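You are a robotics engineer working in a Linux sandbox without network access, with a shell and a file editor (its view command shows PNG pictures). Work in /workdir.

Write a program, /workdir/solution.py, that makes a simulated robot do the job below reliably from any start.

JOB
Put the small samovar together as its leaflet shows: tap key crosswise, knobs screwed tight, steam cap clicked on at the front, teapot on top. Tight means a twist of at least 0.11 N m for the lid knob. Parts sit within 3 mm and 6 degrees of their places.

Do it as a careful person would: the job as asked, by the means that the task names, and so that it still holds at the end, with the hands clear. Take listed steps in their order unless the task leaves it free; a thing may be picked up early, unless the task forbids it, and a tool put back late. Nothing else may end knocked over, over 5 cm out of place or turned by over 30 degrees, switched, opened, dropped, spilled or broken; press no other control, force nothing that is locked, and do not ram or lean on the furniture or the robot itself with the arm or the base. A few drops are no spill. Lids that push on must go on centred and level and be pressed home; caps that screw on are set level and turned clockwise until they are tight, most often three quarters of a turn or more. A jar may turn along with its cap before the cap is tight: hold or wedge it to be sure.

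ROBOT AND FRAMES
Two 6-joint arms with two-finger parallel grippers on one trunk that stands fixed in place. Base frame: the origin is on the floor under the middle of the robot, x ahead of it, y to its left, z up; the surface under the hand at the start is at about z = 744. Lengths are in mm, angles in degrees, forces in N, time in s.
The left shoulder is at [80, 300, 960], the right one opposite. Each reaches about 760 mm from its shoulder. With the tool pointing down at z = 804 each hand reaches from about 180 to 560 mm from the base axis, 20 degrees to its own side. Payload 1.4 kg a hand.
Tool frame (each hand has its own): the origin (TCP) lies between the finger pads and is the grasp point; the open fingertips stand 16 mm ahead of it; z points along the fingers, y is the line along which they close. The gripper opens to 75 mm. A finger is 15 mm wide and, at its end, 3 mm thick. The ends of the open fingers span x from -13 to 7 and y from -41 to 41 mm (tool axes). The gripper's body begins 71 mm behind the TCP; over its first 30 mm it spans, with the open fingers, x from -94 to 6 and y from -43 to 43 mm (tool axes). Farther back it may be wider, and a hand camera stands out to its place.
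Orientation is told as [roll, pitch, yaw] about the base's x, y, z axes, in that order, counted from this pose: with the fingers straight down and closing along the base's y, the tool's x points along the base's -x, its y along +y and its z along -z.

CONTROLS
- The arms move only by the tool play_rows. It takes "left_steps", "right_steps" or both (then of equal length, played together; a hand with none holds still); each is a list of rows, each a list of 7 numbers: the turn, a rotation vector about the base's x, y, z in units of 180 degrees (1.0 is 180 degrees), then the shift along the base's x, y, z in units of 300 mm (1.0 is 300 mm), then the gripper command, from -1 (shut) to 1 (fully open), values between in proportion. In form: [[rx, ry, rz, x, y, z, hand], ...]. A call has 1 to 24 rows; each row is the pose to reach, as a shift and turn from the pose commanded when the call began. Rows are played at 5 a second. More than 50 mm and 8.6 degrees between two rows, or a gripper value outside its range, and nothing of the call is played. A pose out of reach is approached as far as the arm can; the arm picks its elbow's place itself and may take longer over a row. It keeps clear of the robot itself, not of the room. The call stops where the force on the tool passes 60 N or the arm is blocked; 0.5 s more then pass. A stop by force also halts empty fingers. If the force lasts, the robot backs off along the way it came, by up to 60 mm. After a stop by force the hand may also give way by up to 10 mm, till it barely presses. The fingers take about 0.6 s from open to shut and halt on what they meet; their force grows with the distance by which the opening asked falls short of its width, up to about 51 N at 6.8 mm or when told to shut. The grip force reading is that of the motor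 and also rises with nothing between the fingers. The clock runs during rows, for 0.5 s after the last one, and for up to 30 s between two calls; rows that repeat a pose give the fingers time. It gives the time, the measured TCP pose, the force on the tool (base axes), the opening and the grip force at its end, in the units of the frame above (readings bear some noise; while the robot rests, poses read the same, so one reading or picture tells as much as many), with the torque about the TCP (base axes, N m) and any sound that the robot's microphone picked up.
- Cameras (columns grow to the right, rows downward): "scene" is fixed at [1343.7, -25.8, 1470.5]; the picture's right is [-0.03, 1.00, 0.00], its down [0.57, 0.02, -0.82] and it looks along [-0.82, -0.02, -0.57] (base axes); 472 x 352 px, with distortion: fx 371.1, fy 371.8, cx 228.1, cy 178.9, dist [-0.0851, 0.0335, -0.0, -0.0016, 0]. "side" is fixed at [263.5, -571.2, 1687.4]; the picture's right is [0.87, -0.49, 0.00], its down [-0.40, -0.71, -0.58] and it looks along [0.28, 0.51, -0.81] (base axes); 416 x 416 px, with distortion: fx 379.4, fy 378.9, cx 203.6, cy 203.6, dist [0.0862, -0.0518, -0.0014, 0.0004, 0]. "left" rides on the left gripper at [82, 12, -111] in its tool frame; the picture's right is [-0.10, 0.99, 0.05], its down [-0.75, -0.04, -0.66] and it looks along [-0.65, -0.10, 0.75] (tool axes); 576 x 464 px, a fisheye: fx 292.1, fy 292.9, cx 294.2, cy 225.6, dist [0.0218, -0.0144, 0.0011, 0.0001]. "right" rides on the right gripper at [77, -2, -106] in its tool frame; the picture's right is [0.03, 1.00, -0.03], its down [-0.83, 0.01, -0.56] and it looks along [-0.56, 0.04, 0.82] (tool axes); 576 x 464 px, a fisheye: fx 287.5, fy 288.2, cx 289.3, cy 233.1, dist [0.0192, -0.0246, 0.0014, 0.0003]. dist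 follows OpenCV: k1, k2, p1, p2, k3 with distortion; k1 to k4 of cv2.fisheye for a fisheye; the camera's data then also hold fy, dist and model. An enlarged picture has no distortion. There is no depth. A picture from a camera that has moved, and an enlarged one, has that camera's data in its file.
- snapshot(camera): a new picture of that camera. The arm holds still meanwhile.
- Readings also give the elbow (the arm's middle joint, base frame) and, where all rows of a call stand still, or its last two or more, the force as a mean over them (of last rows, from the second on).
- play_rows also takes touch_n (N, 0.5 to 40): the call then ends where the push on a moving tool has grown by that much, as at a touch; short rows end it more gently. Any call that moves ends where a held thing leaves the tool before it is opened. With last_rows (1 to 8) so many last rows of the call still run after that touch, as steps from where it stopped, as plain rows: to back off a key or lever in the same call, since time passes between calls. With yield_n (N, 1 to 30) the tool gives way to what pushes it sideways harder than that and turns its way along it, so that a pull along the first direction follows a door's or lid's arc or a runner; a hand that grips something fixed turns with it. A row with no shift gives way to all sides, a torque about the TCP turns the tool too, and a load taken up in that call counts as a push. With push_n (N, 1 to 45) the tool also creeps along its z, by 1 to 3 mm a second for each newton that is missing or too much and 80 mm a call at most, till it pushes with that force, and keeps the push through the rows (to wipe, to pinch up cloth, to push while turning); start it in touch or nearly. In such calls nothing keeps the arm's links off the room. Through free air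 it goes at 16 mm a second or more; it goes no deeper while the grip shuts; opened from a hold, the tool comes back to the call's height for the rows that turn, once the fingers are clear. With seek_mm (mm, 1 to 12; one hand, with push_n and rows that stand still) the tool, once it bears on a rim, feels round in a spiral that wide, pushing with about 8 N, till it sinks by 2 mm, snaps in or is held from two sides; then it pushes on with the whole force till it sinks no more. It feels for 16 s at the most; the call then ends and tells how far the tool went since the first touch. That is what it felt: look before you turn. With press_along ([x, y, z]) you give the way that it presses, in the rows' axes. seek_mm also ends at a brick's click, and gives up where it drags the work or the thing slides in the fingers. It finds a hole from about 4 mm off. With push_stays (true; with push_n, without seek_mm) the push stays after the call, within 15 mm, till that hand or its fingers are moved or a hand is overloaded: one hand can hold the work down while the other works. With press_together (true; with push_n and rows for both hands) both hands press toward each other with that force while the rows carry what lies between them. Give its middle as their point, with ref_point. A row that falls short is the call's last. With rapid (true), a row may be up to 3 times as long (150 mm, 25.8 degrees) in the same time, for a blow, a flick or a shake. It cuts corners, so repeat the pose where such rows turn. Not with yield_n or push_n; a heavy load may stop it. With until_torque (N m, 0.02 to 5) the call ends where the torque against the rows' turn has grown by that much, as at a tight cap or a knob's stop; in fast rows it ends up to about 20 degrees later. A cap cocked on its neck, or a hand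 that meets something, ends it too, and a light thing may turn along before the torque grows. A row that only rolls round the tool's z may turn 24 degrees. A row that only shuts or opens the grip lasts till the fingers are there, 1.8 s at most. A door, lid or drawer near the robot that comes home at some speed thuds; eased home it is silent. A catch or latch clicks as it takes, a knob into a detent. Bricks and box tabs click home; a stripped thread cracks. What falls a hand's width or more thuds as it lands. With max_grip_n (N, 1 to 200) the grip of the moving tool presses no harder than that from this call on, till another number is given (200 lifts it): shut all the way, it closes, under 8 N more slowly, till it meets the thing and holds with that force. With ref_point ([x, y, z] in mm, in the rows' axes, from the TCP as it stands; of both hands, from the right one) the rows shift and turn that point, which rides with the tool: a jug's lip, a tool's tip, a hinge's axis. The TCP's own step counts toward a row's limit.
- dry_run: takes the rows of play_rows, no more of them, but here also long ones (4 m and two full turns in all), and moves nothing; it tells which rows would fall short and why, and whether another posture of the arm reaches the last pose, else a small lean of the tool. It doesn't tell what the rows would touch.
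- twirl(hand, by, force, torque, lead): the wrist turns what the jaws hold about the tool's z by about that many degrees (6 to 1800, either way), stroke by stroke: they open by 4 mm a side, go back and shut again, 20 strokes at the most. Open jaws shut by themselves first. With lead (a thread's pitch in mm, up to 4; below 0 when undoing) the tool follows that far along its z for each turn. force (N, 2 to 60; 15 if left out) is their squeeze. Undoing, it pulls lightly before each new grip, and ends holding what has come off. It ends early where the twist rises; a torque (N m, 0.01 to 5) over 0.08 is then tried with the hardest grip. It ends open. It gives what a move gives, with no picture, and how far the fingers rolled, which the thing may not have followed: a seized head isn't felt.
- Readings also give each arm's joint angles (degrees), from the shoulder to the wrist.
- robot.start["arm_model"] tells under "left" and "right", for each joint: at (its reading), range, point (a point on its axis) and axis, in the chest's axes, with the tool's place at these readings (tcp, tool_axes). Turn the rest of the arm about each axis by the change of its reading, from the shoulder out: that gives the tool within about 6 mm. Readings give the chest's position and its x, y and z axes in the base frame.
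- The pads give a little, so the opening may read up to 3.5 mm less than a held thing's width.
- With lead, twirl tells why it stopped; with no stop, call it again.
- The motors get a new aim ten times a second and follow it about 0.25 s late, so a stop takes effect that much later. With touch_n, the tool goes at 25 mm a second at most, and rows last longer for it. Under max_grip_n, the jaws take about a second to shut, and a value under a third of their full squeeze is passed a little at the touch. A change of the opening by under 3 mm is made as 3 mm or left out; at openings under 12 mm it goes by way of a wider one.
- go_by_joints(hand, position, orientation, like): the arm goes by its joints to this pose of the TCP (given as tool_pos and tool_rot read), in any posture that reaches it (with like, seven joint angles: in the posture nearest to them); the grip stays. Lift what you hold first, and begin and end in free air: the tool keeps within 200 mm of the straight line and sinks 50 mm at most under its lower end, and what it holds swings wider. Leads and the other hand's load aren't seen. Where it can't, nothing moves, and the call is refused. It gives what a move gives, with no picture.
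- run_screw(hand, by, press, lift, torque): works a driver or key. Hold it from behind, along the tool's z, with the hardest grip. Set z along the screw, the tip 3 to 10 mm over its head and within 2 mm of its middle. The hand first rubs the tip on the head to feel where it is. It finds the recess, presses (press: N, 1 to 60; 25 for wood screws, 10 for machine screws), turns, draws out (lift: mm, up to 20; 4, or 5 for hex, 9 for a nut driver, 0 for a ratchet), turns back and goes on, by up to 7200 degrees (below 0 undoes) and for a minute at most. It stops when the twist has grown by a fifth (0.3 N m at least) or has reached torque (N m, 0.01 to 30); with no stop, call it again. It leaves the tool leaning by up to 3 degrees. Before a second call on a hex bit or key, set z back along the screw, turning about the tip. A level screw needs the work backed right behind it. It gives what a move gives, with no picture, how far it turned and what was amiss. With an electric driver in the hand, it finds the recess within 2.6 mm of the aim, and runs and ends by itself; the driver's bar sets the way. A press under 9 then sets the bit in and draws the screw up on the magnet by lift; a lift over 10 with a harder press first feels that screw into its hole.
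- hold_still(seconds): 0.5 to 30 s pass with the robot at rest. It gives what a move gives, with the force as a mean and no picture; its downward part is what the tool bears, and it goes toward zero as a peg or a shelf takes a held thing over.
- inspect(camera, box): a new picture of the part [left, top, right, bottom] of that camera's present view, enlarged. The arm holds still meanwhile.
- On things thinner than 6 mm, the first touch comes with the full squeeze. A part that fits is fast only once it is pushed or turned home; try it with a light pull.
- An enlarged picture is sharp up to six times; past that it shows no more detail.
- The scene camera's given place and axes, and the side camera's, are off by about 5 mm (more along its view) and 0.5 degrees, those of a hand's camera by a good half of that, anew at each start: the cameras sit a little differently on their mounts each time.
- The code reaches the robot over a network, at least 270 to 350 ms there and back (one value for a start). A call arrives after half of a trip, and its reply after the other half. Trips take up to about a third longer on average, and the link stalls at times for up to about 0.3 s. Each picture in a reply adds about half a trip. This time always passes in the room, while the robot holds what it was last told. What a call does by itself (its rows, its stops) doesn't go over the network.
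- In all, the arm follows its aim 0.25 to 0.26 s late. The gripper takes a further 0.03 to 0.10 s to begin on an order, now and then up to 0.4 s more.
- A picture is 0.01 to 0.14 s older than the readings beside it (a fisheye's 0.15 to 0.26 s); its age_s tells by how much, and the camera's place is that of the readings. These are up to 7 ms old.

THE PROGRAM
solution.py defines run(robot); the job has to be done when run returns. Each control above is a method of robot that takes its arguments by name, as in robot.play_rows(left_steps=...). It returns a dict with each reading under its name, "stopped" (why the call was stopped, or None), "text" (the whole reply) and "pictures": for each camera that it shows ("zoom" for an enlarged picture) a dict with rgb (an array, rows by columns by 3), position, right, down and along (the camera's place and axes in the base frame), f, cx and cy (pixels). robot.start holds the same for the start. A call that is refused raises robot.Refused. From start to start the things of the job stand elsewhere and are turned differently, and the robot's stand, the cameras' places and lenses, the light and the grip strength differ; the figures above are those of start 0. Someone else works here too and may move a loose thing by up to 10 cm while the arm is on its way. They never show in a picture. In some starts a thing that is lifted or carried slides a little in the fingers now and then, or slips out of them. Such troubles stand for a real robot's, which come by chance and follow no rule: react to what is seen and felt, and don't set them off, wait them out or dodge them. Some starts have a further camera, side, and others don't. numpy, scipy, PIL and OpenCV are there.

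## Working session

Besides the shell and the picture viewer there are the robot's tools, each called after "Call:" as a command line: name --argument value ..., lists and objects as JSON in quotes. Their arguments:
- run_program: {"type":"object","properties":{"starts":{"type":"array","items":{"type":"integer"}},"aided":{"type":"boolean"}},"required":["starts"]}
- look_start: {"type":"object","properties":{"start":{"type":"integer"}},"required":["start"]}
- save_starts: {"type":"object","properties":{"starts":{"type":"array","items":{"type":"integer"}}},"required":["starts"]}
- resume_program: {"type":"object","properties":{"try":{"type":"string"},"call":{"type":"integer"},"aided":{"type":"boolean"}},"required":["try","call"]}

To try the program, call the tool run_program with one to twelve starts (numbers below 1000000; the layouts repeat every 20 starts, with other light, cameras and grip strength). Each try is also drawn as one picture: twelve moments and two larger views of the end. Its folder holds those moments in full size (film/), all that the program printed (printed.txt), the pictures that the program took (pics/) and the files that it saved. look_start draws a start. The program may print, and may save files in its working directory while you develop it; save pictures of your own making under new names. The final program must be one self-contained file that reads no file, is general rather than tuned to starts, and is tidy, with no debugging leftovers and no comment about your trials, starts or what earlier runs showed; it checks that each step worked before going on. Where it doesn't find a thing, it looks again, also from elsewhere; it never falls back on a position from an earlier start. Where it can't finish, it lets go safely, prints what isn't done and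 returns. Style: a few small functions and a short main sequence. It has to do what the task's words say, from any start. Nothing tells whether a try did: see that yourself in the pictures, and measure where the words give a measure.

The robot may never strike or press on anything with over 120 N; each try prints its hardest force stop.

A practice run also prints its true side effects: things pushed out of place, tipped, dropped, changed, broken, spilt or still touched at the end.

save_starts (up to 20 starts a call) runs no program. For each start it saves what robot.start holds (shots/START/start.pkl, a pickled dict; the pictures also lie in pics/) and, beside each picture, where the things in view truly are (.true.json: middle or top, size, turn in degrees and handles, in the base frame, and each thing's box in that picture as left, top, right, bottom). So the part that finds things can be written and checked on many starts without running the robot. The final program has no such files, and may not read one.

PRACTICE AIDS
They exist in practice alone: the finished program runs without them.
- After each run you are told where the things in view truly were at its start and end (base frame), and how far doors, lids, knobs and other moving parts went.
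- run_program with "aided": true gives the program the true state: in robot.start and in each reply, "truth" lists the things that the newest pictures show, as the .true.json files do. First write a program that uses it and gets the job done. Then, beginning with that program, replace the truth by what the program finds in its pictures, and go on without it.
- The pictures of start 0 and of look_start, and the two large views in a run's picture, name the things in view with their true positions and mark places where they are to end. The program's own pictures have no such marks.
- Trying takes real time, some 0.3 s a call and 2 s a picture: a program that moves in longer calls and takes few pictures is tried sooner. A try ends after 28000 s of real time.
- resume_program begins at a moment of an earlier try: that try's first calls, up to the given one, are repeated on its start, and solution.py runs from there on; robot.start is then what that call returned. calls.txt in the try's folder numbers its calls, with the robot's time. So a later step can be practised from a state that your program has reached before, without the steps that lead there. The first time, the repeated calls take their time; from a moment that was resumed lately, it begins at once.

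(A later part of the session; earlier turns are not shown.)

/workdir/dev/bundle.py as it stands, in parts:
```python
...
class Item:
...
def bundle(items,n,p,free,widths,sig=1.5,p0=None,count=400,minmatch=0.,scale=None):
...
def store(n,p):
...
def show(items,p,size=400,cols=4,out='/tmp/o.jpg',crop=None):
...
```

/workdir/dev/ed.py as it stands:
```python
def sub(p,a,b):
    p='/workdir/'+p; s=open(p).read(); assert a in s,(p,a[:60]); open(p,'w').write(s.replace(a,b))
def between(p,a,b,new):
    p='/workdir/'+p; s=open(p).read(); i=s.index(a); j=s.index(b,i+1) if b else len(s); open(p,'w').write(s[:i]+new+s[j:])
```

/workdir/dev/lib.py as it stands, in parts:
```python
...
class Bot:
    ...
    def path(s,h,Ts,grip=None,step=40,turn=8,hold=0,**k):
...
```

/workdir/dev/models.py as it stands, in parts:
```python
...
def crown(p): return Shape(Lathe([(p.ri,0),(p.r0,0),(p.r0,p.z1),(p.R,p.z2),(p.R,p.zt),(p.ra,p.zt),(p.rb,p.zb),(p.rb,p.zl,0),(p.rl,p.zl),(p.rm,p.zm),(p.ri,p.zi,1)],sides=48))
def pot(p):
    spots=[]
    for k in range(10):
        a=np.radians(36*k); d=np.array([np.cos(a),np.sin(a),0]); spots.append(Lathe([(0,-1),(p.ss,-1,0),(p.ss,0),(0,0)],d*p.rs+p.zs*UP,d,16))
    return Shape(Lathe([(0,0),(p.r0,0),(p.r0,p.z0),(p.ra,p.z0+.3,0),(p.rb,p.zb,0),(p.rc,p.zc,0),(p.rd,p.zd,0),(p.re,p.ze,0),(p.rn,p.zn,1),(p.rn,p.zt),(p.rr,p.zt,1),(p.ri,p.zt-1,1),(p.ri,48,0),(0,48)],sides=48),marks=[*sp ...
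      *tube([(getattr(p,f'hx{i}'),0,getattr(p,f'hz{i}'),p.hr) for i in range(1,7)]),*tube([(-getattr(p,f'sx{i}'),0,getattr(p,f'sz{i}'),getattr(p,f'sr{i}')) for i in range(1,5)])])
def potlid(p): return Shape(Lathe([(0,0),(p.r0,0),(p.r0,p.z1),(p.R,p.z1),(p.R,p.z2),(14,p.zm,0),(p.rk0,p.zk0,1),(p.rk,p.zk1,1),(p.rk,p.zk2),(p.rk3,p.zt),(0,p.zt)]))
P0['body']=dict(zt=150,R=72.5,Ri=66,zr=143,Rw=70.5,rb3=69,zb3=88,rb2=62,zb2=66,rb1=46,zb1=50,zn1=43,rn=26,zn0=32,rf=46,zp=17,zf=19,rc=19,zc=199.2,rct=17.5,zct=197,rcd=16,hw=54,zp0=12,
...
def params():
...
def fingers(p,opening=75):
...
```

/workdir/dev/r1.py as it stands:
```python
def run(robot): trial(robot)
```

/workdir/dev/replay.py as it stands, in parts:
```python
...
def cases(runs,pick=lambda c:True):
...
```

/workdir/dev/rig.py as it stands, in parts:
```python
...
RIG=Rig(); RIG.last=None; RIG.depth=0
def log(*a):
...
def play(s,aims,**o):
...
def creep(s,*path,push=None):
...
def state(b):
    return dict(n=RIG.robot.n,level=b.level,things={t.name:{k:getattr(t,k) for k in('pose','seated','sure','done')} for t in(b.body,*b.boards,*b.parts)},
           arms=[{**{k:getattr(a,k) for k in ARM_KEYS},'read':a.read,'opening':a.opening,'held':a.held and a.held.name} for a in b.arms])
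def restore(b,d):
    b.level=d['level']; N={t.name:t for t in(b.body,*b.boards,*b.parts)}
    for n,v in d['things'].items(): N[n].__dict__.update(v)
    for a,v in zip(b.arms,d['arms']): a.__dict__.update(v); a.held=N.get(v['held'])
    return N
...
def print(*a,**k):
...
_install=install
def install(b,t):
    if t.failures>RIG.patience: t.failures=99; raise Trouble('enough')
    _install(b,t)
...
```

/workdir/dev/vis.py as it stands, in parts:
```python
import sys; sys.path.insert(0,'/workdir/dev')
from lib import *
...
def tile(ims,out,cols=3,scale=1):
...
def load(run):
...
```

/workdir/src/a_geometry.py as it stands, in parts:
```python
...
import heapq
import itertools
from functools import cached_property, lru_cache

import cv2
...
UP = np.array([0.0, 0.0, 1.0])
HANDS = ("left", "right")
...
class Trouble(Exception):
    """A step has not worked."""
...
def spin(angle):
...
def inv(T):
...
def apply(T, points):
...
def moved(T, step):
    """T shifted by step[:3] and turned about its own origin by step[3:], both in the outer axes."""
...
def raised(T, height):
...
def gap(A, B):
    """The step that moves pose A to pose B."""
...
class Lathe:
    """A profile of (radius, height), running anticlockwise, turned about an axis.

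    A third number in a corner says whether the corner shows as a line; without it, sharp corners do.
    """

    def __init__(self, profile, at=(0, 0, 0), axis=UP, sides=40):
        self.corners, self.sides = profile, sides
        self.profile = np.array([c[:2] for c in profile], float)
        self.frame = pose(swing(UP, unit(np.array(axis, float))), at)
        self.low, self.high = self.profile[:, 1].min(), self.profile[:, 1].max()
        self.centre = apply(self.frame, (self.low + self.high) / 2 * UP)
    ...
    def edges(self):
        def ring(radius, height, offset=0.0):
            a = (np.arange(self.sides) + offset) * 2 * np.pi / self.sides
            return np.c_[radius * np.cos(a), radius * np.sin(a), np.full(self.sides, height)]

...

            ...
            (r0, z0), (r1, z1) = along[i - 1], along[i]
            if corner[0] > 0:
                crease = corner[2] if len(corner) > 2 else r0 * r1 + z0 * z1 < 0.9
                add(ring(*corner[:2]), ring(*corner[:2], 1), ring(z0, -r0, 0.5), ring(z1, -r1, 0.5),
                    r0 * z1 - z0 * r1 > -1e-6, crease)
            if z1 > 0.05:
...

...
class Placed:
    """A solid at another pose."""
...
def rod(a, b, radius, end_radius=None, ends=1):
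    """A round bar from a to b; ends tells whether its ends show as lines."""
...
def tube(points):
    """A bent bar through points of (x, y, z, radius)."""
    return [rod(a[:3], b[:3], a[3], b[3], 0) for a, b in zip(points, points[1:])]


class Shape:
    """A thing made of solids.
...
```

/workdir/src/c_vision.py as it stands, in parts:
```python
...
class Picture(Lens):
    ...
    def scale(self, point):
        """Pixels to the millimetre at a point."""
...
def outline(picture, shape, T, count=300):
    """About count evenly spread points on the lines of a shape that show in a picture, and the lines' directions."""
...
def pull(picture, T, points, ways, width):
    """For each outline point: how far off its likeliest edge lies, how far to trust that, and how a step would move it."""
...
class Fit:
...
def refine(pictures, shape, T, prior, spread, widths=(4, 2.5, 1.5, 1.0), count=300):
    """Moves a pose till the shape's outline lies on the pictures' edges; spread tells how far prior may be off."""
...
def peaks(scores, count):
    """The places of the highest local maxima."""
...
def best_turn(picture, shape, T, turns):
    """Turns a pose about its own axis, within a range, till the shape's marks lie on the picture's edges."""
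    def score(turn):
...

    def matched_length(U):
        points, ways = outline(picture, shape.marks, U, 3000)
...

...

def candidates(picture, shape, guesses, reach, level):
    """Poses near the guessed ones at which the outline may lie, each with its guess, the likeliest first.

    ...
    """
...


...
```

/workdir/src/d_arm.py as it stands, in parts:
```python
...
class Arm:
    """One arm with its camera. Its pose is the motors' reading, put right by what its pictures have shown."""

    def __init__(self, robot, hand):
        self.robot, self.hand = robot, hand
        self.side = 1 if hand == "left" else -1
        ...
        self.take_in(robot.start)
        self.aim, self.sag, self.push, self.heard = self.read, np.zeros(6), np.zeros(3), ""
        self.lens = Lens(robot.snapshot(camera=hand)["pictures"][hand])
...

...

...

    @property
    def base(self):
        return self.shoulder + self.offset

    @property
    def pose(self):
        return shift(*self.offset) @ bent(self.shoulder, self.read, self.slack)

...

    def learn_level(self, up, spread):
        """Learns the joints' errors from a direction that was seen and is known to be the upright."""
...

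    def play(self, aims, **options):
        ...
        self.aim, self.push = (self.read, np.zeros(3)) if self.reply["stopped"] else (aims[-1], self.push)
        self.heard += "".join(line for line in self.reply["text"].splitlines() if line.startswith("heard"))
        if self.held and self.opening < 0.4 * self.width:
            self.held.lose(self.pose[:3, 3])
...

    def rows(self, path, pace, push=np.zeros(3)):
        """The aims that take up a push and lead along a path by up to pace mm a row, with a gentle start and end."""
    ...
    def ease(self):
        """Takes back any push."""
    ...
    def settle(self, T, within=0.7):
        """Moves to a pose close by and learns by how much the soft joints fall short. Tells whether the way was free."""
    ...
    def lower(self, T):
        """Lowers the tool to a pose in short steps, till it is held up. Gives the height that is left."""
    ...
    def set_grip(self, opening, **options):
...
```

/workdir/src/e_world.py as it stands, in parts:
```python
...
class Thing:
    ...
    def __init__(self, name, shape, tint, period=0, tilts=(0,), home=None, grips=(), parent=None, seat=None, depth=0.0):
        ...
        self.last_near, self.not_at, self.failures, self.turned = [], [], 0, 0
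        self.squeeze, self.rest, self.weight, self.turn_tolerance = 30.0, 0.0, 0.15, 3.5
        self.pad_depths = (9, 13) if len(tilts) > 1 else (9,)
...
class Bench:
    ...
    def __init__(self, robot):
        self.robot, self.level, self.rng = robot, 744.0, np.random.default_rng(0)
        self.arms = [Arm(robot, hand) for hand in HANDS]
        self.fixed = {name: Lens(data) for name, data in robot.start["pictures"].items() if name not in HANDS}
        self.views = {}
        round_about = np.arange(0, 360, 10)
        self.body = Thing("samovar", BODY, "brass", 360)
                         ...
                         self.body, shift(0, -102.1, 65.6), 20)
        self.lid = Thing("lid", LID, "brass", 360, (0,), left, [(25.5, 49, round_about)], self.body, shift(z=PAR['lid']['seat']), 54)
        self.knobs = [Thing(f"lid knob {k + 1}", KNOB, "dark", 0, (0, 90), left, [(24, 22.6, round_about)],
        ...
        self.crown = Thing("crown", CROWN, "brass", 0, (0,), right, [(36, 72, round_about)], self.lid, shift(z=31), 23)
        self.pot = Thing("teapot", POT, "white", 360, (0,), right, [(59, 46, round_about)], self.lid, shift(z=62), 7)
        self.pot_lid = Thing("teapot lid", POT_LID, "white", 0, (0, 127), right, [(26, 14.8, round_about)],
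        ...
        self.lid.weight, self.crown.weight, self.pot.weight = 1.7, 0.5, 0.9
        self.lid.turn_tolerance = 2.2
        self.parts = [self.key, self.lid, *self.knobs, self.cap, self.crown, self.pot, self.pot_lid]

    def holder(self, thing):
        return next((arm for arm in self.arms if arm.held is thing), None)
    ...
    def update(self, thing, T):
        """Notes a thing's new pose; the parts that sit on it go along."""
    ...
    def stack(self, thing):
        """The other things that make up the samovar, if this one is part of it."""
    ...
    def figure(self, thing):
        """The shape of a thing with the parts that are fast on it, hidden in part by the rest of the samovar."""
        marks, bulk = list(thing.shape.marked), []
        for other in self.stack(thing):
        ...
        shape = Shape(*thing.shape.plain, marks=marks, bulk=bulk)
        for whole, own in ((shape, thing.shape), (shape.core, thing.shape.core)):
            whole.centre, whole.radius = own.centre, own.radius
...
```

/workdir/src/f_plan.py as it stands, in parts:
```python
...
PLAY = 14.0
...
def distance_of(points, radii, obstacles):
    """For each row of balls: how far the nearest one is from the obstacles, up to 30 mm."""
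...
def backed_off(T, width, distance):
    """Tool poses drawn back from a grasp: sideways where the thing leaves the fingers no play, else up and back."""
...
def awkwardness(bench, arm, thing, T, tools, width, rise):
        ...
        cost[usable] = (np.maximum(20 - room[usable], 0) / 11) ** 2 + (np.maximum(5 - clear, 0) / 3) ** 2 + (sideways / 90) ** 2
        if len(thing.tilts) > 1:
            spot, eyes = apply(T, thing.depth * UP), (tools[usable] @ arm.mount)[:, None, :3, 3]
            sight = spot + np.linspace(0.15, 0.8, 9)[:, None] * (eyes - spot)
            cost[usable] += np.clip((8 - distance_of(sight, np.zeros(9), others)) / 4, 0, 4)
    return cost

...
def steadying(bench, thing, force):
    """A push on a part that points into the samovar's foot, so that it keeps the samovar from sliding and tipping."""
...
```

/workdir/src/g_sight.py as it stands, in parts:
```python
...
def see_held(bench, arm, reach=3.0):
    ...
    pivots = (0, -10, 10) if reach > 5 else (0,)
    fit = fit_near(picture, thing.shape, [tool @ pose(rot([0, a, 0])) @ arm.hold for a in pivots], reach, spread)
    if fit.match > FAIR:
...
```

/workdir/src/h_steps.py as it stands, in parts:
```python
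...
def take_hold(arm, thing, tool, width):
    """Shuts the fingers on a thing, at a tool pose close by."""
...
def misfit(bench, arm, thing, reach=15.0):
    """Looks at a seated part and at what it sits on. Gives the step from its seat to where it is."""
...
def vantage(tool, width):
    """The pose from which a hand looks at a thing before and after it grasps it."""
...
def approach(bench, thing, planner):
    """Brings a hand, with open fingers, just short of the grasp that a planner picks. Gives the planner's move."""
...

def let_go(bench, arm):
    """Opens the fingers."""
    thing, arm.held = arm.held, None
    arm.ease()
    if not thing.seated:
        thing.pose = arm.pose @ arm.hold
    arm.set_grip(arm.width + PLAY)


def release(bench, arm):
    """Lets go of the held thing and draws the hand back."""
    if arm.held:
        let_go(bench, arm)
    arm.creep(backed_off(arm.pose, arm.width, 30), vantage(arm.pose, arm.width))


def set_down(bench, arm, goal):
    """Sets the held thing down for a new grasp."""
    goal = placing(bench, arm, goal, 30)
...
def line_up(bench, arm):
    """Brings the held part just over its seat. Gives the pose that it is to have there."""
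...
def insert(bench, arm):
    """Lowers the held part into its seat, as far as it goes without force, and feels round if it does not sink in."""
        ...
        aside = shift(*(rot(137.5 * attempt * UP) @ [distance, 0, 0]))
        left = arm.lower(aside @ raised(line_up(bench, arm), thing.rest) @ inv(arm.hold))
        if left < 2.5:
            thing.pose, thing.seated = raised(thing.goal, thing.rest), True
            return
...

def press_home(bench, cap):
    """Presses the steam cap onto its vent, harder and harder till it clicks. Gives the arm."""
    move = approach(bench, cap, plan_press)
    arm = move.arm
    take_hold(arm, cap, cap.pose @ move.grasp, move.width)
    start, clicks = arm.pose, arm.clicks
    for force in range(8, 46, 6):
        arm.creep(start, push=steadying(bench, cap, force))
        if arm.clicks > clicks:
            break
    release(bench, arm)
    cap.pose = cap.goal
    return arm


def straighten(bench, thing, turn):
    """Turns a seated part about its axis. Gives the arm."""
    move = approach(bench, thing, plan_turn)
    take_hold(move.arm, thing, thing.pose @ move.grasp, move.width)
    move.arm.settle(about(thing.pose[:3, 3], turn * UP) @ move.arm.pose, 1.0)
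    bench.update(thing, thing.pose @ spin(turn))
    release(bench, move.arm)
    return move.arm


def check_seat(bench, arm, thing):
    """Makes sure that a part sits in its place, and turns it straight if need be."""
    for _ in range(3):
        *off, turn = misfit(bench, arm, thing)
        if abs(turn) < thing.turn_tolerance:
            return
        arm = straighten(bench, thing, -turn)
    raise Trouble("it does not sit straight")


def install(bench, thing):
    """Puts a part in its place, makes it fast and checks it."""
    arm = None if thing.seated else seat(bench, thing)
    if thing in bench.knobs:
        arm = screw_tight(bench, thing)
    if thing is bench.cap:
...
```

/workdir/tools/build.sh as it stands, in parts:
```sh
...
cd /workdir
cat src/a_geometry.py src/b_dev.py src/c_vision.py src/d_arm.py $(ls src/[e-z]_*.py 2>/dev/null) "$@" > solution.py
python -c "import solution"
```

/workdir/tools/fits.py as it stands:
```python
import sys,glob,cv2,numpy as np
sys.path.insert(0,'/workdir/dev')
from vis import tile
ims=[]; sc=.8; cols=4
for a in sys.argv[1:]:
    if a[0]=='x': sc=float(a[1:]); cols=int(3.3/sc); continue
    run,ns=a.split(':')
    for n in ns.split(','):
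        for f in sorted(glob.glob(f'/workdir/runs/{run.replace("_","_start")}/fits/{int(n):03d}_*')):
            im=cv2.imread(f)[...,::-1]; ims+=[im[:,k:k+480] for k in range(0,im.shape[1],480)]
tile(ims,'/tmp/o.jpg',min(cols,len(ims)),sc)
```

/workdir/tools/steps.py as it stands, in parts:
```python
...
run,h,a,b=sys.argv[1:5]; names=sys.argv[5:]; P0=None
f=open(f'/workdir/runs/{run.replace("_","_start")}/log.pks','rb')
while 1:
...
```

```bash
cd /workdir && python tools/fits.py 023_0:238,245,253 x1.05 && cp /tmp/o.jpg /tmp/a.jpg; grep -n "teapot " runs/023_start4/trace.txt | grep -v " lid" | cut -c1-60 | head -20; grep -i "left the tool" -r runs/*/calls.txt runs/*/trace.txt runs/*/printed.txt | cut -c1-170
```

```text
5: 14    teapot board err[5.1 1.3 -4.6] yaw1 tilt0/0
7: 16    find teapot 0.59 err[6.6 2.0 -4.6] yaw0 tilt0/0
154:176      plan teapot right lean 35.0 w 46.0 cost 1.0 
157:179      see r teapot 0.32/377 off [17.2 -1.4 -6.7] slac
160:182      see r teapot 0.29/395 off [17.3 -0.6 -8.3] slac
165:188      held teapot 0.37/397 hold [14.8 0.5 34.6] axis 
167:190      held teapot 0.32/397 hold [14.8 0.4 34.5] axis 
170:196      held teapot 0.34/396 hold [14.9 0.5 34.4] axis 
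178:208    === checkpoint teapot seated
180:210      see r teapot 0.30/375 off [8.9 -0.1 -4.6] slack
181:210    MISFIT teapot [3.1 -0.1 1.0 0.6] true 449 -238 97
182:210  === checkpoint teapot done
198:225      see r teapot 0.26/664 off [11.4 -3.4 -2.8] slac
201:229      see r teapot 0.26/592 off [11.5 -2.8 -3.6] slac
209:239      see r teapot 0.24/263 off [9.3 -3.3 -0.7] slack
218:250      teapot board err[4.6 -4.2 -4.6] yaw-0 tilt0/0
225:254      see r teapot 0.31/272 off [10.3 -2.5 -4.0] slac
232:261      see r teapot 0.30/290 off [11.8 -1.1 -4.2] slac
runs/013_start7/trace.txt: 30  play l 4 [0.0 0.0 30.0 0.0 0.0 0.0]  g0 -> open 0.0 F [0.6 0.2 -1.7] Mz -0.01 stopped in row 4 (left hand): the held thing left the tool; t
runs/018_start3/trace.txt:115  TROUBLE the left arm was stopped (stopped in row 9 (left hand): the held thing left the tool; the commanded pose is now the measured one) s
runs/023_start9/trace.txt:175      TROUBLE it has slipped out of the fingers stopped in row 5 (right hand): the held thing left the tool; the commanded pose is now the me
runs/018_start3/printed.txt:lid knob 1 the left arm was stopped (stopped in row 9 (left hand): the held thing left the tool; the commanded pose is now the measured one)
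```

View /tmp/a.jpg

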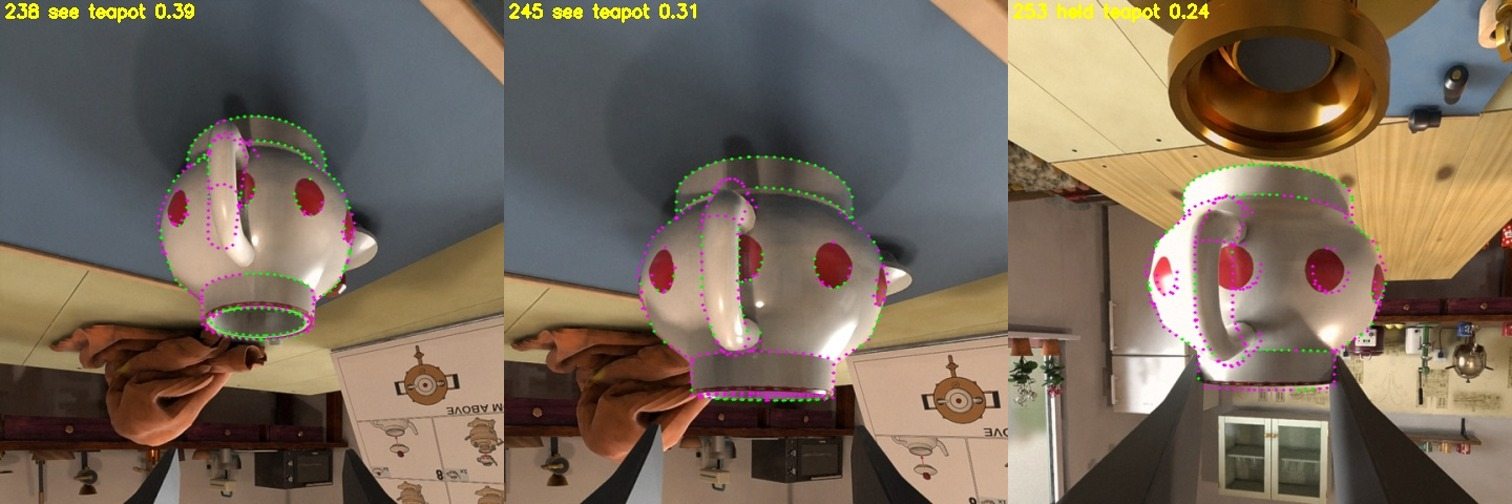

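```bash
cd /workdir && cat dev/vis.py | head -20; cat > tools/raw.py <<'E'
import sys,cv2,pickle,numpy as np
sys.path.insert(0,'/workdir/dev')
from vis import tile
ims=[]; size=600; crop=1.; cols=3
for a in sys.argv[1:]:
    if a[0]=='s': size=int(a[1:]); cols=max(1,1600//size); continue
    if a[0]=='c': crop=float(a[1:]); continue
    run,ns=a.split(':'); ns=[int(n) for n in ns.split(',')]
    f=open(f'/workdir/runs/{run.replace("_","_start")}/log.pks','rb')
    while 1:
        try: e=pickle.load(f)
        except EOFError: break
        if 'pic' in e and e['n'] in ns:
            im=cv2.imdecode(e['pic']['rgb'],1); h,w=im.shape[:2]; r=int(min(h,w)*crop/2)
            im=im[h//2-r:h//2+r,w//2-r:w//2+r]
            if e['cam'] in('left','right'): im=im[::-1,::-1]
            ims.append(cv2.resize(im,(size,size),interpolation=cv2.INTER_CUBIC))
tile(ims,'/tmp/o.jpg',min(cols,len(ims)),1)
E
python tools/raw.py s520 c0.68 023_0:245 023_4:182,196
```

```text
import sys; sys.path.insert(0,'/workdir/dev')
from lib import *
from PIL import Image
def rectify(C,O,ex,ey,xr,yr,sc,grid=10,T=None):
    xs=np.arange(xr[0],xr[1],1/sc); ys=np.arange(yr[1],yr[0],-1/sc)
    X,Y=np.meshgrid(xs,ys); P=np.array(O)+X[...,None]*np.array(ex)+Y[...,None]*np.array(ey)
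    uv=C.project(P,T).astype(np.float32)
    im=cv2.remap(C.rgb,uv[...,0],uv[...,1],cv2.INTER_CUBIC).copy()
    if grid:
        ov=im.copy()
        for x in range(int(np.ceil(xr[0]/grid))*grid,int(xr[1]),grid):
            u=int(round((x-xr[0])*sc)); cv2.line(ov,(u,0),(u,im.shape[0]),(0,255,255),1); cv2.putText(im,str(x),(u+1,10),0,.35,(255,0,0));cv2.putText(ov,str(x),(u+1,10),0,.35,(255,0,0))
        for y in range(int(np.ceil(yr[0]/grid))*grid,int(yr[1]),grid):
            v=int(round((yr[1]-y)*sc)); cv2.line(ov,(0,v),(im.shape[1],v),(0,255,255),1); cv2.putText(im,str(y),(0,v-1),0,.35,(255,0,0));cv2.putText(ov,str(y),(0,v-1),0,.35,(255,0,0))
        im=cv2.addWeighted(im,.65,ov,.35,0)
    return im
def tile(ims,out,cols=3,scale=1):
    ims=[cv2.resize(i,None,fx=scale,fy=scale,interpolation=cv2.INTER_AREA if scale<1 else cv2.INTER_CUBIC) if scale!=1 else i for i in ims]
    W=max(i.shape[1] for i in ims);H=max(i.shape[0] for i in ims);rows=(len(ims)+cols-1)//cols
    M=np.zeros((H*rows,W*cols,3),np.uint8)
```

View /tmp/o.jpg

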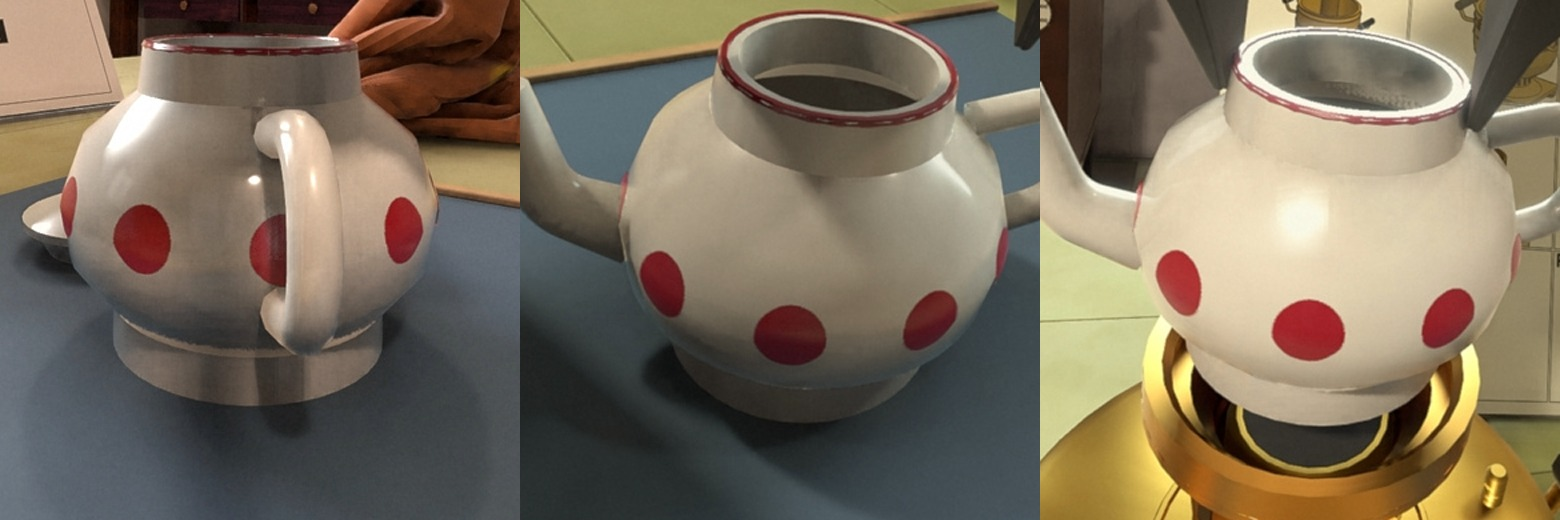

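```bash
cd /workdir && cat dev/core.py && python - <<'E'
import sys; sys.path.insert(0,'dev')
from ed import *
sub('src/a_geometry.py','''    """A bent bar through points of (x, y, z, radius)."""
    return [rod(a[:3], b[:3], a[3], b[3], 0) for a, b in zip(points, points[1:])]''','''    """A bent bar through points of (x, y, z, radius)."""
    return [rod(a[:3], b[:3], a[3], b[3], None) for a, b in zip(points, points[1:])]''')
sub('src/a_geometry.py','''    A third number in a corner says whether the corner shows as a line; without it, sharp corners do.''','''    Sharp corners show as lines. A third value in a corner overrules that: 1 for a line, 0 for smooth, None for unseen.''')
sub('src/a_geometry.py','''            if corner[0] > 0:
                crease = corner[2] if len(corner) > 2 else r0 * r1 + z0 * z1 < 0.9
''','''            crease = corner[2] if len(corner) > 2 else r0 * r1 + z0 * z1 < 0.9
            if corner[0] > 0 and crease is not None:
''')
between('dev/models.py','def pot(p):','def potlid(p)','''P0['pot'].update(ea=38.5,eb=27.5,ez=27.5,zr=58.5,r2=22.5,z1=8.)
def pot(p):
    spots=[]
    for k in range(10):
        a=np.radians(36*k); d=np.array([np.cos(a),np.sin(a),0]); spots.append(Lathe([(0,-1),(p.ss,0,1),(0,0.3)],d*p.rs+p.zs*UP,d,16))
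    a0,a1=np.arcsin((p.z1-p.ez)/p.eb),np.arccos(p.rn/p.ea)
    belly=[(p.ea*np.cos(a),p.ez+p.eb*np.sin(a),int(a==a1)) for a in np.linspace(a0,a1,9)]
    return Shape(Lathe([(0,0),(p.r0,0),(p.r0,p.z0,1),*belly,(p.rn,p.zr,1),(p.r2,p.zt,0),(p.rr,p.zt,1),(p.ri,p.zt-.8,1),(p.ri,48,None),(0,48)],sides=48),marks=[*spots,
      *tube([(getattr(p,f'hx{i}'),0,getattr(p,f'hz{i}'),p.hr) for i in range(1,7)]),*tube([(-getattr(p,f'sx{i}'),0,getattr(p,f'sz{i}'),getattr(p,f'sr{i}')) for i in range(1,5)])])
''')
E
cat > dev/cal3.py <<'E'
import sys; sys.path.insert(0,'/workdir/dev')
from replay import cases
from bundle import *
runs=sys.argv[1].split(','); n=sys.argv[2]; fixed=sys.argv[3].split(); P=params(); items=[]
name=dict(pot='teapot',potlid='teapot lid',crown='crown',cap='steam cap')[n]
for e in cases(runs,lambda c:c['thing']==name):
    if e['fit'].match<float(sys.argv[4]): continue
    pics,shape,T=e['last']; b=e['b']
    for p in pics: p.blockers=p.blockers+[(t.shape,T@inv(e['obj'].pose)@t.pose) for t in b.stack(e['obj'])]
    if n=='pot' and e['fn']!='see': T=best_turn(pics[0],shape,T,12)
    items.append(Item(pics[:1],n,T,T,[30,30,30,*[1 if e['fn']=='see' else 3]*2,5],(),1,e['id'])); items[-1].match=e['fit'].match
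print(np.mean([i.match for i in items]))
p=P[n]; p=bundle(items,n,p,[k for k in p if k not in fixed],(4,3,3,2,2,1.5,1.5,1.2,1,1,1,1),sig=1.5)
if len(sys.argv)>5: store(n,p)
items.sort(key=lambda i:i.match); print([round(i.match,2) for i in items])
show(items[:2]+items[-1:],p,520,3)
E
tools/build.sh dev/rig.py dev/r1.py && time python dev/cal3.py 023_0,023_4 pot "zb zc zd ze ra rb rc rd re zn zt z1" 0.2 store
```

```text
import os
os.environ['OPENBLAS_NUM_THREADS']='1'
for f in ('a_geometry','c_vision'): exec(compile(open(f'/workdir/src/{f}.py').read(),f'/workdir/src/{f}.py','exec'))
cv2.setNumThreads(1)
0.33903383295154305
pot match 0.450 19 / 19 r0=27.79 z0=7.92 rn=23.27 rr=21.73 ri=19.14 rs=38.19 zs=29.54 ss=5.67 hx1=28.73(1.5) hz1=45.55(0.4) hx2=47.97(0.4) hz2=49.64(0.2) hx3=57.22(0.3) hz3=44.37(0.4) hx4=57.72(0.3) hz4=29.48(0.4) hx5=47.34(0.9) hz5=20.61(0.6) hx6=33.38(1.5) hz6=17.62(1.0) hr=3.69 sx1=34.08(1.4) sz1=21.96(0.8) sx2=50.58(0.3) sz2=29.76(0.5) sx3=54.22(0.4) sz3=41.80(1.4) sx4=57.70(0.4) sz4=54.34(1.4) sr1=5.99(0.4) sr2=4.82(0.2) sr3=4.23 sr4=3.46(0.2) ea=38.99 eb=27.05 ez=27.39 zr=58.93 r2=22.37(0.2)
[np.float64(0.37), np.float64(0.41), np.float64(0.42), np.float64(0.42), np.float64(0.42), np.float64(0.43), np.float64(0.43), np.float64(0.44), np.float64(0.44), np.float64(0.44), np.float64(0.46), np.float64(0.46), np.float64(0.47), np.float64(0.48), np.float64(0.49), np.float64(0.49), np.float64(0.49), np.float64(0.49), np.float64(0.5)]
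real	0m23.477s
user	0m22.106s
sys	0m1.055s
```

View /tmp/o.jpg

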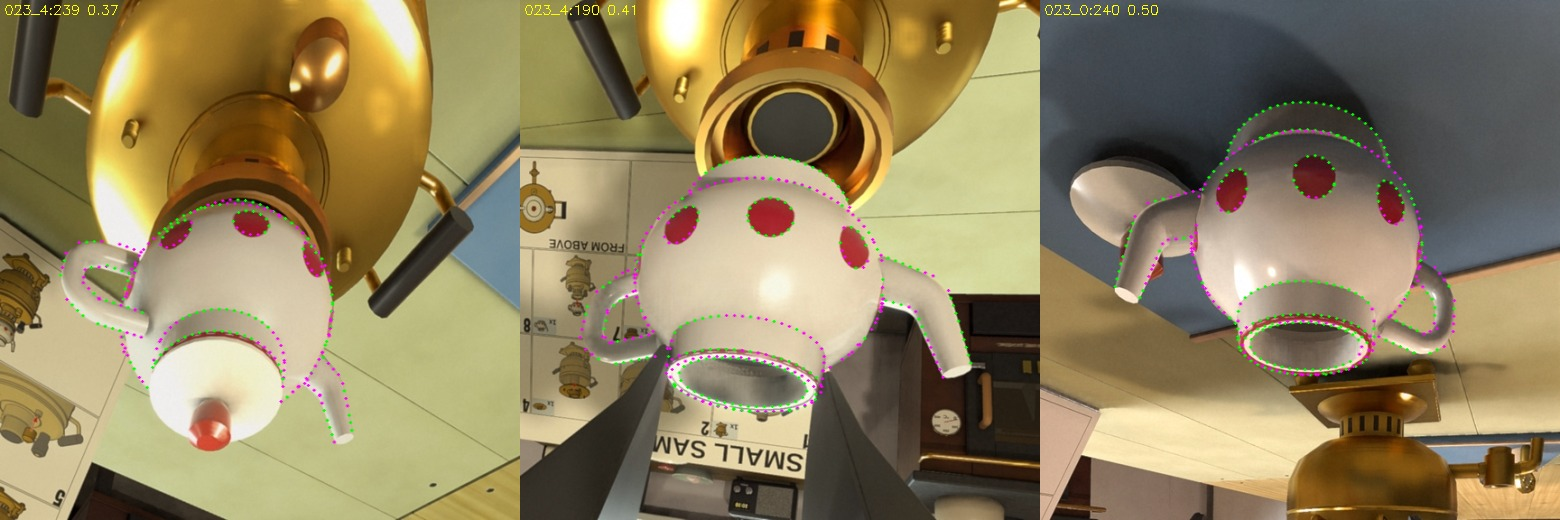

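```bash
cd /workdir && python - <<'E'
import sys; sys.path.insert(0,'dev')
from ed import *
# sounds
sub('src/d_arm.py','''    def __init__(self, robot, hand):
        self.robot, self.hand = robot, hand''','''    def __init__(self, robot, hand, sounds):
        self.robot, self.hand, self.sounds = robot, hand, sounds''')
sub('src/d_arm.py','''self.aim, self.sag, self.push, self.heard = self.read, np.zeros(6), np.zeros(3), ""''','''self.aim, self.sag, self.push = self.read, np.zeros(6), np.zeros(3)''')
sub('src/d_arm.py','''        self.heard += "".join(line for line in self.reply["text"].splitlines() if line.startswith("heard"))
''','''        self.sounds += re.findall("snap|pop", " ".join(re.findall("heard:.*", self.reply["text"])))
''')
sub('src/a_geometry.py','import itertools\n','import itertools\nimport re\n')
sub('src/d_arm.py','''    def learn_level(''','''    @property
    def load(self):
        """The force (N) with which the tool presses down."""
        return self.reply[f"{self.hand}_force"][2]

    def learn_level(''')
sub('src/e_world.py','''        self.arms = [Arm(robot, hand) for hand in HANDS]
''','''        self.sounds = []
        self.arms = [Arm(robot, hand, self.sounds) for hand in HANDS]
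''')
sub('src/e_world.py','round_about = np.arange(0, 360, 10)','round_about, flats = np.arange(0, 360, 10), np.arange(15, 360, 30)')
sub('src/e_world.py','(25.5, 49, round_about)','(25.5, 49, flats)')
sub('src/e_world.py','(59, 46, round_about)','(59, 46, flats)')
sub('src/e_world.py','''    def holder(self''','''    @property
    def clicked(self):
        """Whether the steam cap was heard to snap on, and not to pop off again."""
        return self.sounds[-1:] == ["snap"]

    def holder(self''')
between('src/e_world.py','        marks, bulk = list(thing.shape.marked), []','        for whole, own','''        plain, marks, bulk = list(thing.shape.plain), list(thing.shape.marked), []
        for other in self.stack(thing):
            solids = [Placed(solid, inv(thing.pose) @ other.pose) for solid in other.shape.solids]
            shown = other.done and other.parent is thing is self.lid
            (bulk if not shown else plain if other is self.crown else marks).extend(solids)
        shape = Shape(*plain, marks=marks, bulk=bulk)
''')
between('src/c_vision.py','    def matched_length(U):','def candidates','''    def merit(U):
        points, ways = outline(picture, shape.marks, U, 3000)
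        favour = 1.25 if abs(gap(T, U)[5]) < 6 else 1
        return favour * (pull(picture, U, points, ways, 1.0)[1] - 0.15).sum() if len(points) else 0

    step = np.clip(np.degrees(4 / picture.scale(T[:3, 3]) / shape.radius), 0.8, 3)
    angles = np.arange(-turns, turns, step)
    tops = [T @ spin(angles[k]) for _, k in peaks(np.array([[score(a) for a in angles]], np.float32), 10 if turns > 30 else 4)]
    return max([refine([picture], shape, U, U, [2, 2, 2, 1, 1, 2], (2, 1.2)).pose for U in [T] + tops], key=merit)


''')
sub('src/g_sight.py','for a in pivots], reach, spread)','for a in pivots], reach, spread, 12)')
between('src/f_plan.py','        if len(thing.tilts) > 1:','    return cost','''        spot, eyes = apply(T, thing.depth * UP), (tools[usable] @ arm.mount)[:, None, :3, 3]
        sight = spot + np.linspace(0.15, 0.8, 9)[:, None] * (eyes - spot)
        cost[usable] += np.clip((8 - distance_of(sight, np.zeros(9), others)) / 4, 0, 4)
''')
# steps
between('src/h_steps.py','def let_go','def set_down','''def let_go(bench, arm):
    """Takes back any push and opens the fingers."""
    thing = arm.held
    if not thing.seated:
        thing.pose = arm.pose @ arm.hold
    arm.ease()
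    arm.held = None
    arm.set_grip(arm.width + PLAY)


def release(bench, arm):
    """Lets go of the held thing and draws the hand back."""
    if arm.held:
        let_go(bench, arm)
    arm.creep(arm.pose, backed_off(arm.pose, arm.width, 30), vantage(arm.pose, arm.width))


''')
sub('src/h_steps.py','''        left = arm.lower(aside @ raised(line_up(bench, arm), thing.rest) @ inv(arm.hold))
        if left < 2.5:
''','''        tool = aside @ raised(line_up(bench, arm), thing.rest) @ inv(arm.hold)
        left = arm.lower(tool)
        if left < 2.5:
            if thing.loose_fit:
                arm.settle(raised(tool, left + 1))
''')
between('src/h_steps.py','def press_home','def install','''def press_home(bench, cap):
    """Presses the steam cap onto its vent, harder and harder till it clicks. Gives the arm.

    The grip slackens along with the push, so that the fingers cannot prise the cap off again.
    """
    move = approach(bench, cap, plan_press)
    arm = move.arm
    take_hold(arm, cap, cap.pose @ move.grasp, move.width)
    tool, force = raised(arm.pose, -2), 0
    while force < 8 or not bench.clicked and force < 60 and arm.load < 46:
        force += 4
        arm.play(arm.rows([tool], 4, steadying(bench, cap, force)))
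    for force in range(force - 4, -1, -4):
        arm.play(arm.rows([tool], 4, steadying(bench, cap, force)), max_grip_n=force + 4)
    release(bench, arm)
    if not bench.clicked:
        raise Trouble("it has not clicked on")
    cap.pose = cap.goal
    return arm


def straighten(bench, thing, step):
    """Shifts and turns a seated part a little. Gives the arm."""
    move = approach(bench, thing, plan_turn)
    take_hold(move.arm, thing, thing.pose @ move.grasp, move.width)
    move.arm.settle(raised(moved(thing.pose, step), 0.5) @ inv(move.arm.hold))
    bench.update(thing, moved(thing.pose, step))
    release(bench, move.arm)
    return move.arm


def check_seat(bench, arm, thing):
    """Makes sure that a part sits in its place, and sets it straight if need be."""
    for _ in range(6):
        x, y, z, turn = misfit(bench, arm, thing)
        if not thing.done and (abs(z) > 4.5 or np.hypot(x, y) > 5):
            thing.seated = False
            raise Trouble("it does not sit in its place")
        if abs(turn) < thing.turn_tolerance and np.hypot(x, y) * thing.loose_fit < 2:
            return
        arm = straighten(bench, thing, -np.r_[x * thing.loose_fit, y * thing.loose_fit, 0, 0, 0, np.clip(turn, -40, 40)])
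    raise Trouble("it does not sit straight")


''')
sub('src/e_world.py','''        self.squeeze, self.rest, self.weight, self.turn_tolerance = 30.0, 0.0, 0.15, 3.5''','''        self.squeeze, self.rest, self.weight, self.turn_tolerance, self.loose_fit = 30.0, 0.0, 0.15, 3.5, False''')
sub('src/e_world.py','''        self.lid.turn_tolerance = 2.2
''','''        self.lid.turn_tolerance, self.crown.loose_fit, self.pot.loose_fit = 2.2, True, True
''')
sub('dev/rig.py',"return dict(n=RIG.robot.n,level=b.level,things={t.name:{k:getattr(t,k) for k in('pose','seated','sure','done')}","return dict(n=RIG.robot.n,level=b.level,sounds=list(b.sounds),things={t.name:{k:getattr(t,k) for k in('pose','seated','sure','done','turned','last_near')}")
sub('dev/rig.py',"b.level=d['level'];","b.level=d['level']; b.sounds[:]=d.get('sounds',[]);")
E
tools/build.sh && (time python dev/t_plan.py 0 > /tmp/p0.txt & python dev/t_plan.py 1 > /tmp/p1.txt; wait; cat /tmp/p0.txt /tmp/p1.txt | cut -c1-220)
```

```text
0 p key:l25/0 lid:l40/11>l50/5 nob 1:l-60/9 nob 2:l90/5 m cap:l35/1 crown:r45/5 eapot:r60/2 t lid:r50/2  2s
2 p key:r25/0 lid:l45/14>r50/6 nob 1:r35/0 nob 2:r30/0 m cap:r20/1 crown:r35/5 eapot:r45/1 t lid:r40/1  2s
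4 p key:r25/1 lid:r15/2 nob 1:l70/3 nob 2:r85/4 m cap:r-30/5 crown:r25/5 eapot:r30/1 t lid:r30/0  2s
6 p key:r20/0 lid:l25/3 nob 1:l20/0 nob 2:l60/3 m cap:r15/1 crown:r25/5 eapot:r35/4 t lid:l40/1  2s
8 p key:r25/1 lid:l0/10>l50/5 nob 1:l40/0 nob 2:l65/3 m cap:r10/1 crown:r25/5 eapot:r50/2 t lid:r30/1  2s
10 p key:l25/0 lid:l20/10>l40/5 nob 1:l65/3 nob 2:l70/2 m cap:l30/1 crown:r45/5 eapot:r20/4>r50/1 t lid:r50/2  3s
12 p key:r25/1 lid:r40/5 nob 1:l85/3 nob 2:r25/0 m cap:r10/1 crown:r25/5 eapot:r35/0 t lid:r30/1  2s
14 p key:l25/0 lid:l35/4 nob 1:r35/0 nob 2:r25/0 m cap:r10/1 crown:r25/5 eapot:r30/0 t lid:r30/0  2s
16 p key:l25/0 lid:l30/10>l40/4 nob 1:l35/0 nob 2:l40/0 m cap:r30/1 crown:r25/5 eapot:r30/4>r40/1 t lid:r35/1  3s
18 p key:l25/0 lid:l35/4 nob 1:r35/0 nob 2:r25/0 m cap:l30/1 crown:r35/5 eapot:r30/0 t lid:r30/1  2s
1 p key:FAIL lid:l25/2 nob 1:l85/15 nob 2:l70/2 m cap:r45/3 crown:r35/5 eapot:r20/5>r45/1 t lid:r40/1  3s
3 p key:l25/0 lid:l25/3 nob 1:l70/4 nob 2:l25/0 m cap:l20/1 crown:r50/6 eapot:l40/1 t lid:l50/3  2s
5 p key:r25/0 lid:FAIL nob 1:r45/2 nob 2:r40/0 m cap:r15/1 crown:r30/5 eapot:r40/0 t lid:r40/1  2s
7 p key:l25/0 lid:l25/2 nob 1:l60/4 nob 2:r40/0 m cap:r15/1 crown:r25/5 eapot:r30/0 t lid:r30/1  2s
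9 p key:l40/1 lid:l25/3 nob 1:l-60/8 nob 2:l25/0 m cap:r10/2 crown:r25/5 eapot:r5/4>r25/0 t lid:r30/0  4s
11 p key:l40/0 lid:r45/6 nob 1:r35/0 nob 2:r25/0 m cap:r20/1 crown:r30/5 eapot:r40/1 t lid:r40/1  2s
13 p key:r45/0 lid:l20/4 nob 1:l-70/9 nob 2:l-70/9 m cap:l15/1 crown:r40/6 eapot:r50/1 t lid:r45/2  4s
15 p key:r45/1 lid:l0/7>l25/3 nob 1:l25/0 nob 2:l30/0 m cap:l20/1 crown:r40/5 eapot:l55/1 t lid:l40/1  3s
17 p key:l25/0 lid:l30/4 nob 1:r35/0 nob 2:r25/0 m cap:r15/1 crown:r30/5 eapot:r20/4>r35/1 t lid:r40/1  3s
19 p key:r25/0 lid:l40/12>r50/5 nob 1:l60/2 nob 2:r35/0 m cap:r20/1 crown:r40/5 eapot:r45/3 t lid:r40/1  2s
real	0m23.157s
user	0m22.431s
sys	0m0.480s
```

```bash
cd /workdir && cat dev/t_plan.py; python - <<'E'
import json,glob
for s in (1,21,41,5,25,45):
    d={}
    for f in glob.glob(f'/workdir/shots/{s}/pics/*.true.json'):
        j=json.load(open(f)); j=j if isinstance(j,list) else j.get('things',j)
        for t in j: d[t['name'],tuple(t['centre'])]=t
    print(s,[(k[0],k[1],t['yaw'],t['tilt']) for k,t in d.items() if k[0] in(('tap key','samovar lid board','small samovar lid') if s%20==1 else ('small samovar lid','small samovar'))])
E
```

```text
import os; os.environ['OPENBLAS_NUM_THREADS']='1'
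import sys; sys.path.insert(0,'/workdir/dev'); sys.path.insert(0,'/workdir')
import solution as S, numpy as np, time, glob, pickle
from truth import truth
from t_find import Fake, TN
S.Arm.find_fingers=lambda s:None
def bench_from_truth(i,seed=0):
    b=S.Bench(Fake(i)); rng=np.random.default_rng(seed+i); T={}
    for j in range(i%20,60,20):
        for k,v in truth(j).items():
            if len(v)>len(T.get(k,[])): T[k]=v
    T.update({k:v for k,v in truth(i).items() if len(v)>=len(T[k])})
    b.level=T['small samovar'][0]['foot_top_z'][0]
    for th in [b.body,*b.boards,*b.parts]:
        if TN.get(th.name,th.name) not in T: continue
        L=T[TN.get(th.name,th.name)]; t=L[-1 if th is b.knobs[1] else 0]; c=np.array(t['centre'],float)
        if t['tilt']<5:
            R=S.rot(t['yaw']*S.UP); p=c-R@(th.shape.centre*[1,1,0]); p[2]=b.level+(t['foot_top_z'][0]-b.level>5)*9
        else:
            R=S.rot(rng.uniform(0,360)*S.UP)@S.rot([t['tilt'],0,0]); p=c-R@th.shape.centre
            p[2]+=b.floor(c)-(th.shape.corners@R[2]+p[2]).min()
        th.pose=S.pose(R,p)
    return b
if __name__=='__main__':
  for i in range(int(sys.argv[1]),20,2):
    b=bench_from_truth(i); t0=time.time(); o=''
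    for th in b.parts:
        if th.pose is None: continue
        o+=th.name[-5:].strip()+':'
        for k in range(3):
            try: m=S.plan(b,th)
            except S.Trouble as e: o+='FAIL'; break
            o+=f"{m.arm.hand[0]}{m.lean:.0f}/{m.cost:.0f}"+('>' if m.stopover is not None else '')
            if m.stopover is None: break
            th.pose=m.stopover
        o+=' '; th.pose=th.goal; th.seated=True
    print(i,o,'%.0fs'%(time.time()-t0),flush=True)
1 [('tap key', (393.0, 162.0, 756.0), 33.0, 121), ('small samovar lid', (517.0, 345.0, 764.0), 98.0, 0), ('samovar lid board', (405.0, 286.0, 754.0), -69.0, 0)]
21 [('tap key', (413.0, 144.0, 747.0), -26.0, 101), ('small samovar lid', (517.0, 345.0, 764.0), 98.0, 0), ('samovar lid board', (405.0, 286.0, 754.0), -69.0, 0)]
41 [('tap key', (396.0, 169.0, 755.0), 21.0, 117), ('small samovar lid', (517.0, 345.0, 764.0), 98.0, 0), ('samovar lid board', (405.0, 286.0, 754.0), -69.0, 0)]
5 [('small samovar', (511.0, -179.0, 837.0), -110.0, 0), ('small samovar lid', (613.0, 40.0, 762.0), 92.0, 0)]
25 [('small samovar', (511.0, -179.0, 837.0), -110.0, 0), ('small samovar lid', (613.0, 40.0, 762.0), 92.0, 0)]
45 [('small samovar', (511.0, -179.0, 837.0), -110.0, 0), ('small samovar lid', (613.0, 40.0, 762.0), 92.0, 0)]
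```

```bash
cd /workdir && python - <<'E'
import json,glob,cv2,sys,numpy as np
sys.path.insert(0,'dev')
from vis import tile
ims=[]
for s in (1,21,41):
    for f in sorted(glob.glob(f'/workdir/shots/{s}/pics/*.true.json')):
        j=json.load(open(f)); j=j if isinstance(j,list) else j.get('things',j)
        for t in j:
            if t['name']=='tap key' and 'left' in f:
                print(s,f[-20:],{k:v for k,v in t.items() if k!='name'})
                im=cv2.imread(f.replace('.true.json','.png'))[...,::-1]; b=t['box']; cx,cy=int((b[0]+b[2])/2),int((b[1]+b[3])/2)
                im=np.pad(im,((60,60),(60,60),(0,0)))[cy:cy+120,cx:cx+120]
                ims.append(cv2.resize(im,(420,420),interpolation=cv2.INTER_CUBIC))
tile(ims,'/tmp/o.jpg',3)
import collections
C=collections.Counter()
for s in range(60):
    d={}
    for f in glob.glob(f'/workdir/shots/{s}/pics/*.true.json'):
        j=json.load(open(f)); j=j if isinstance(j,list) else j.get('things',j)
        for t in j: d[t['name'],tuple(t['centre'])]=t
    for k,t in d.items():
        if t['tilt']>3: C[k[0],t['tilt']]+=1
print(sorted(C.items()))
E
```

```text
1 s/000_left.true.json {'centre': [393.0, 162.0, 756.0], 'size': [32.0, 19.0, 58.0], 'yaw': 33.0, 'tilt': 121, 'foot_top_z': [732.0, 780.0], 'box': [265, 181, 297, 200]}
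21 s/000_left.true.json {'centre': [413.0, 144.0, 747.0], 'size': [32.0, 19.0, 58.0], 'yaw': -26.0, 'tilt': 101, 'foot_top_z': [732.0, 763.0], 'box': [295, 158, 328, 183]}
41 s/000_left.true.json {'centre': [396.0, 169.0, 755.0], 'size': [32.0, 19.0, 58.0], 'yaw': 21.0, 'tilt': 117, 'foot_top_z': [731.0, 778.0], 'box': [276, 164, 310, 184]}Traceback (most recent call last):
  File "<stdin>", line 23, in <module>
KeyError: 'tilt'
```

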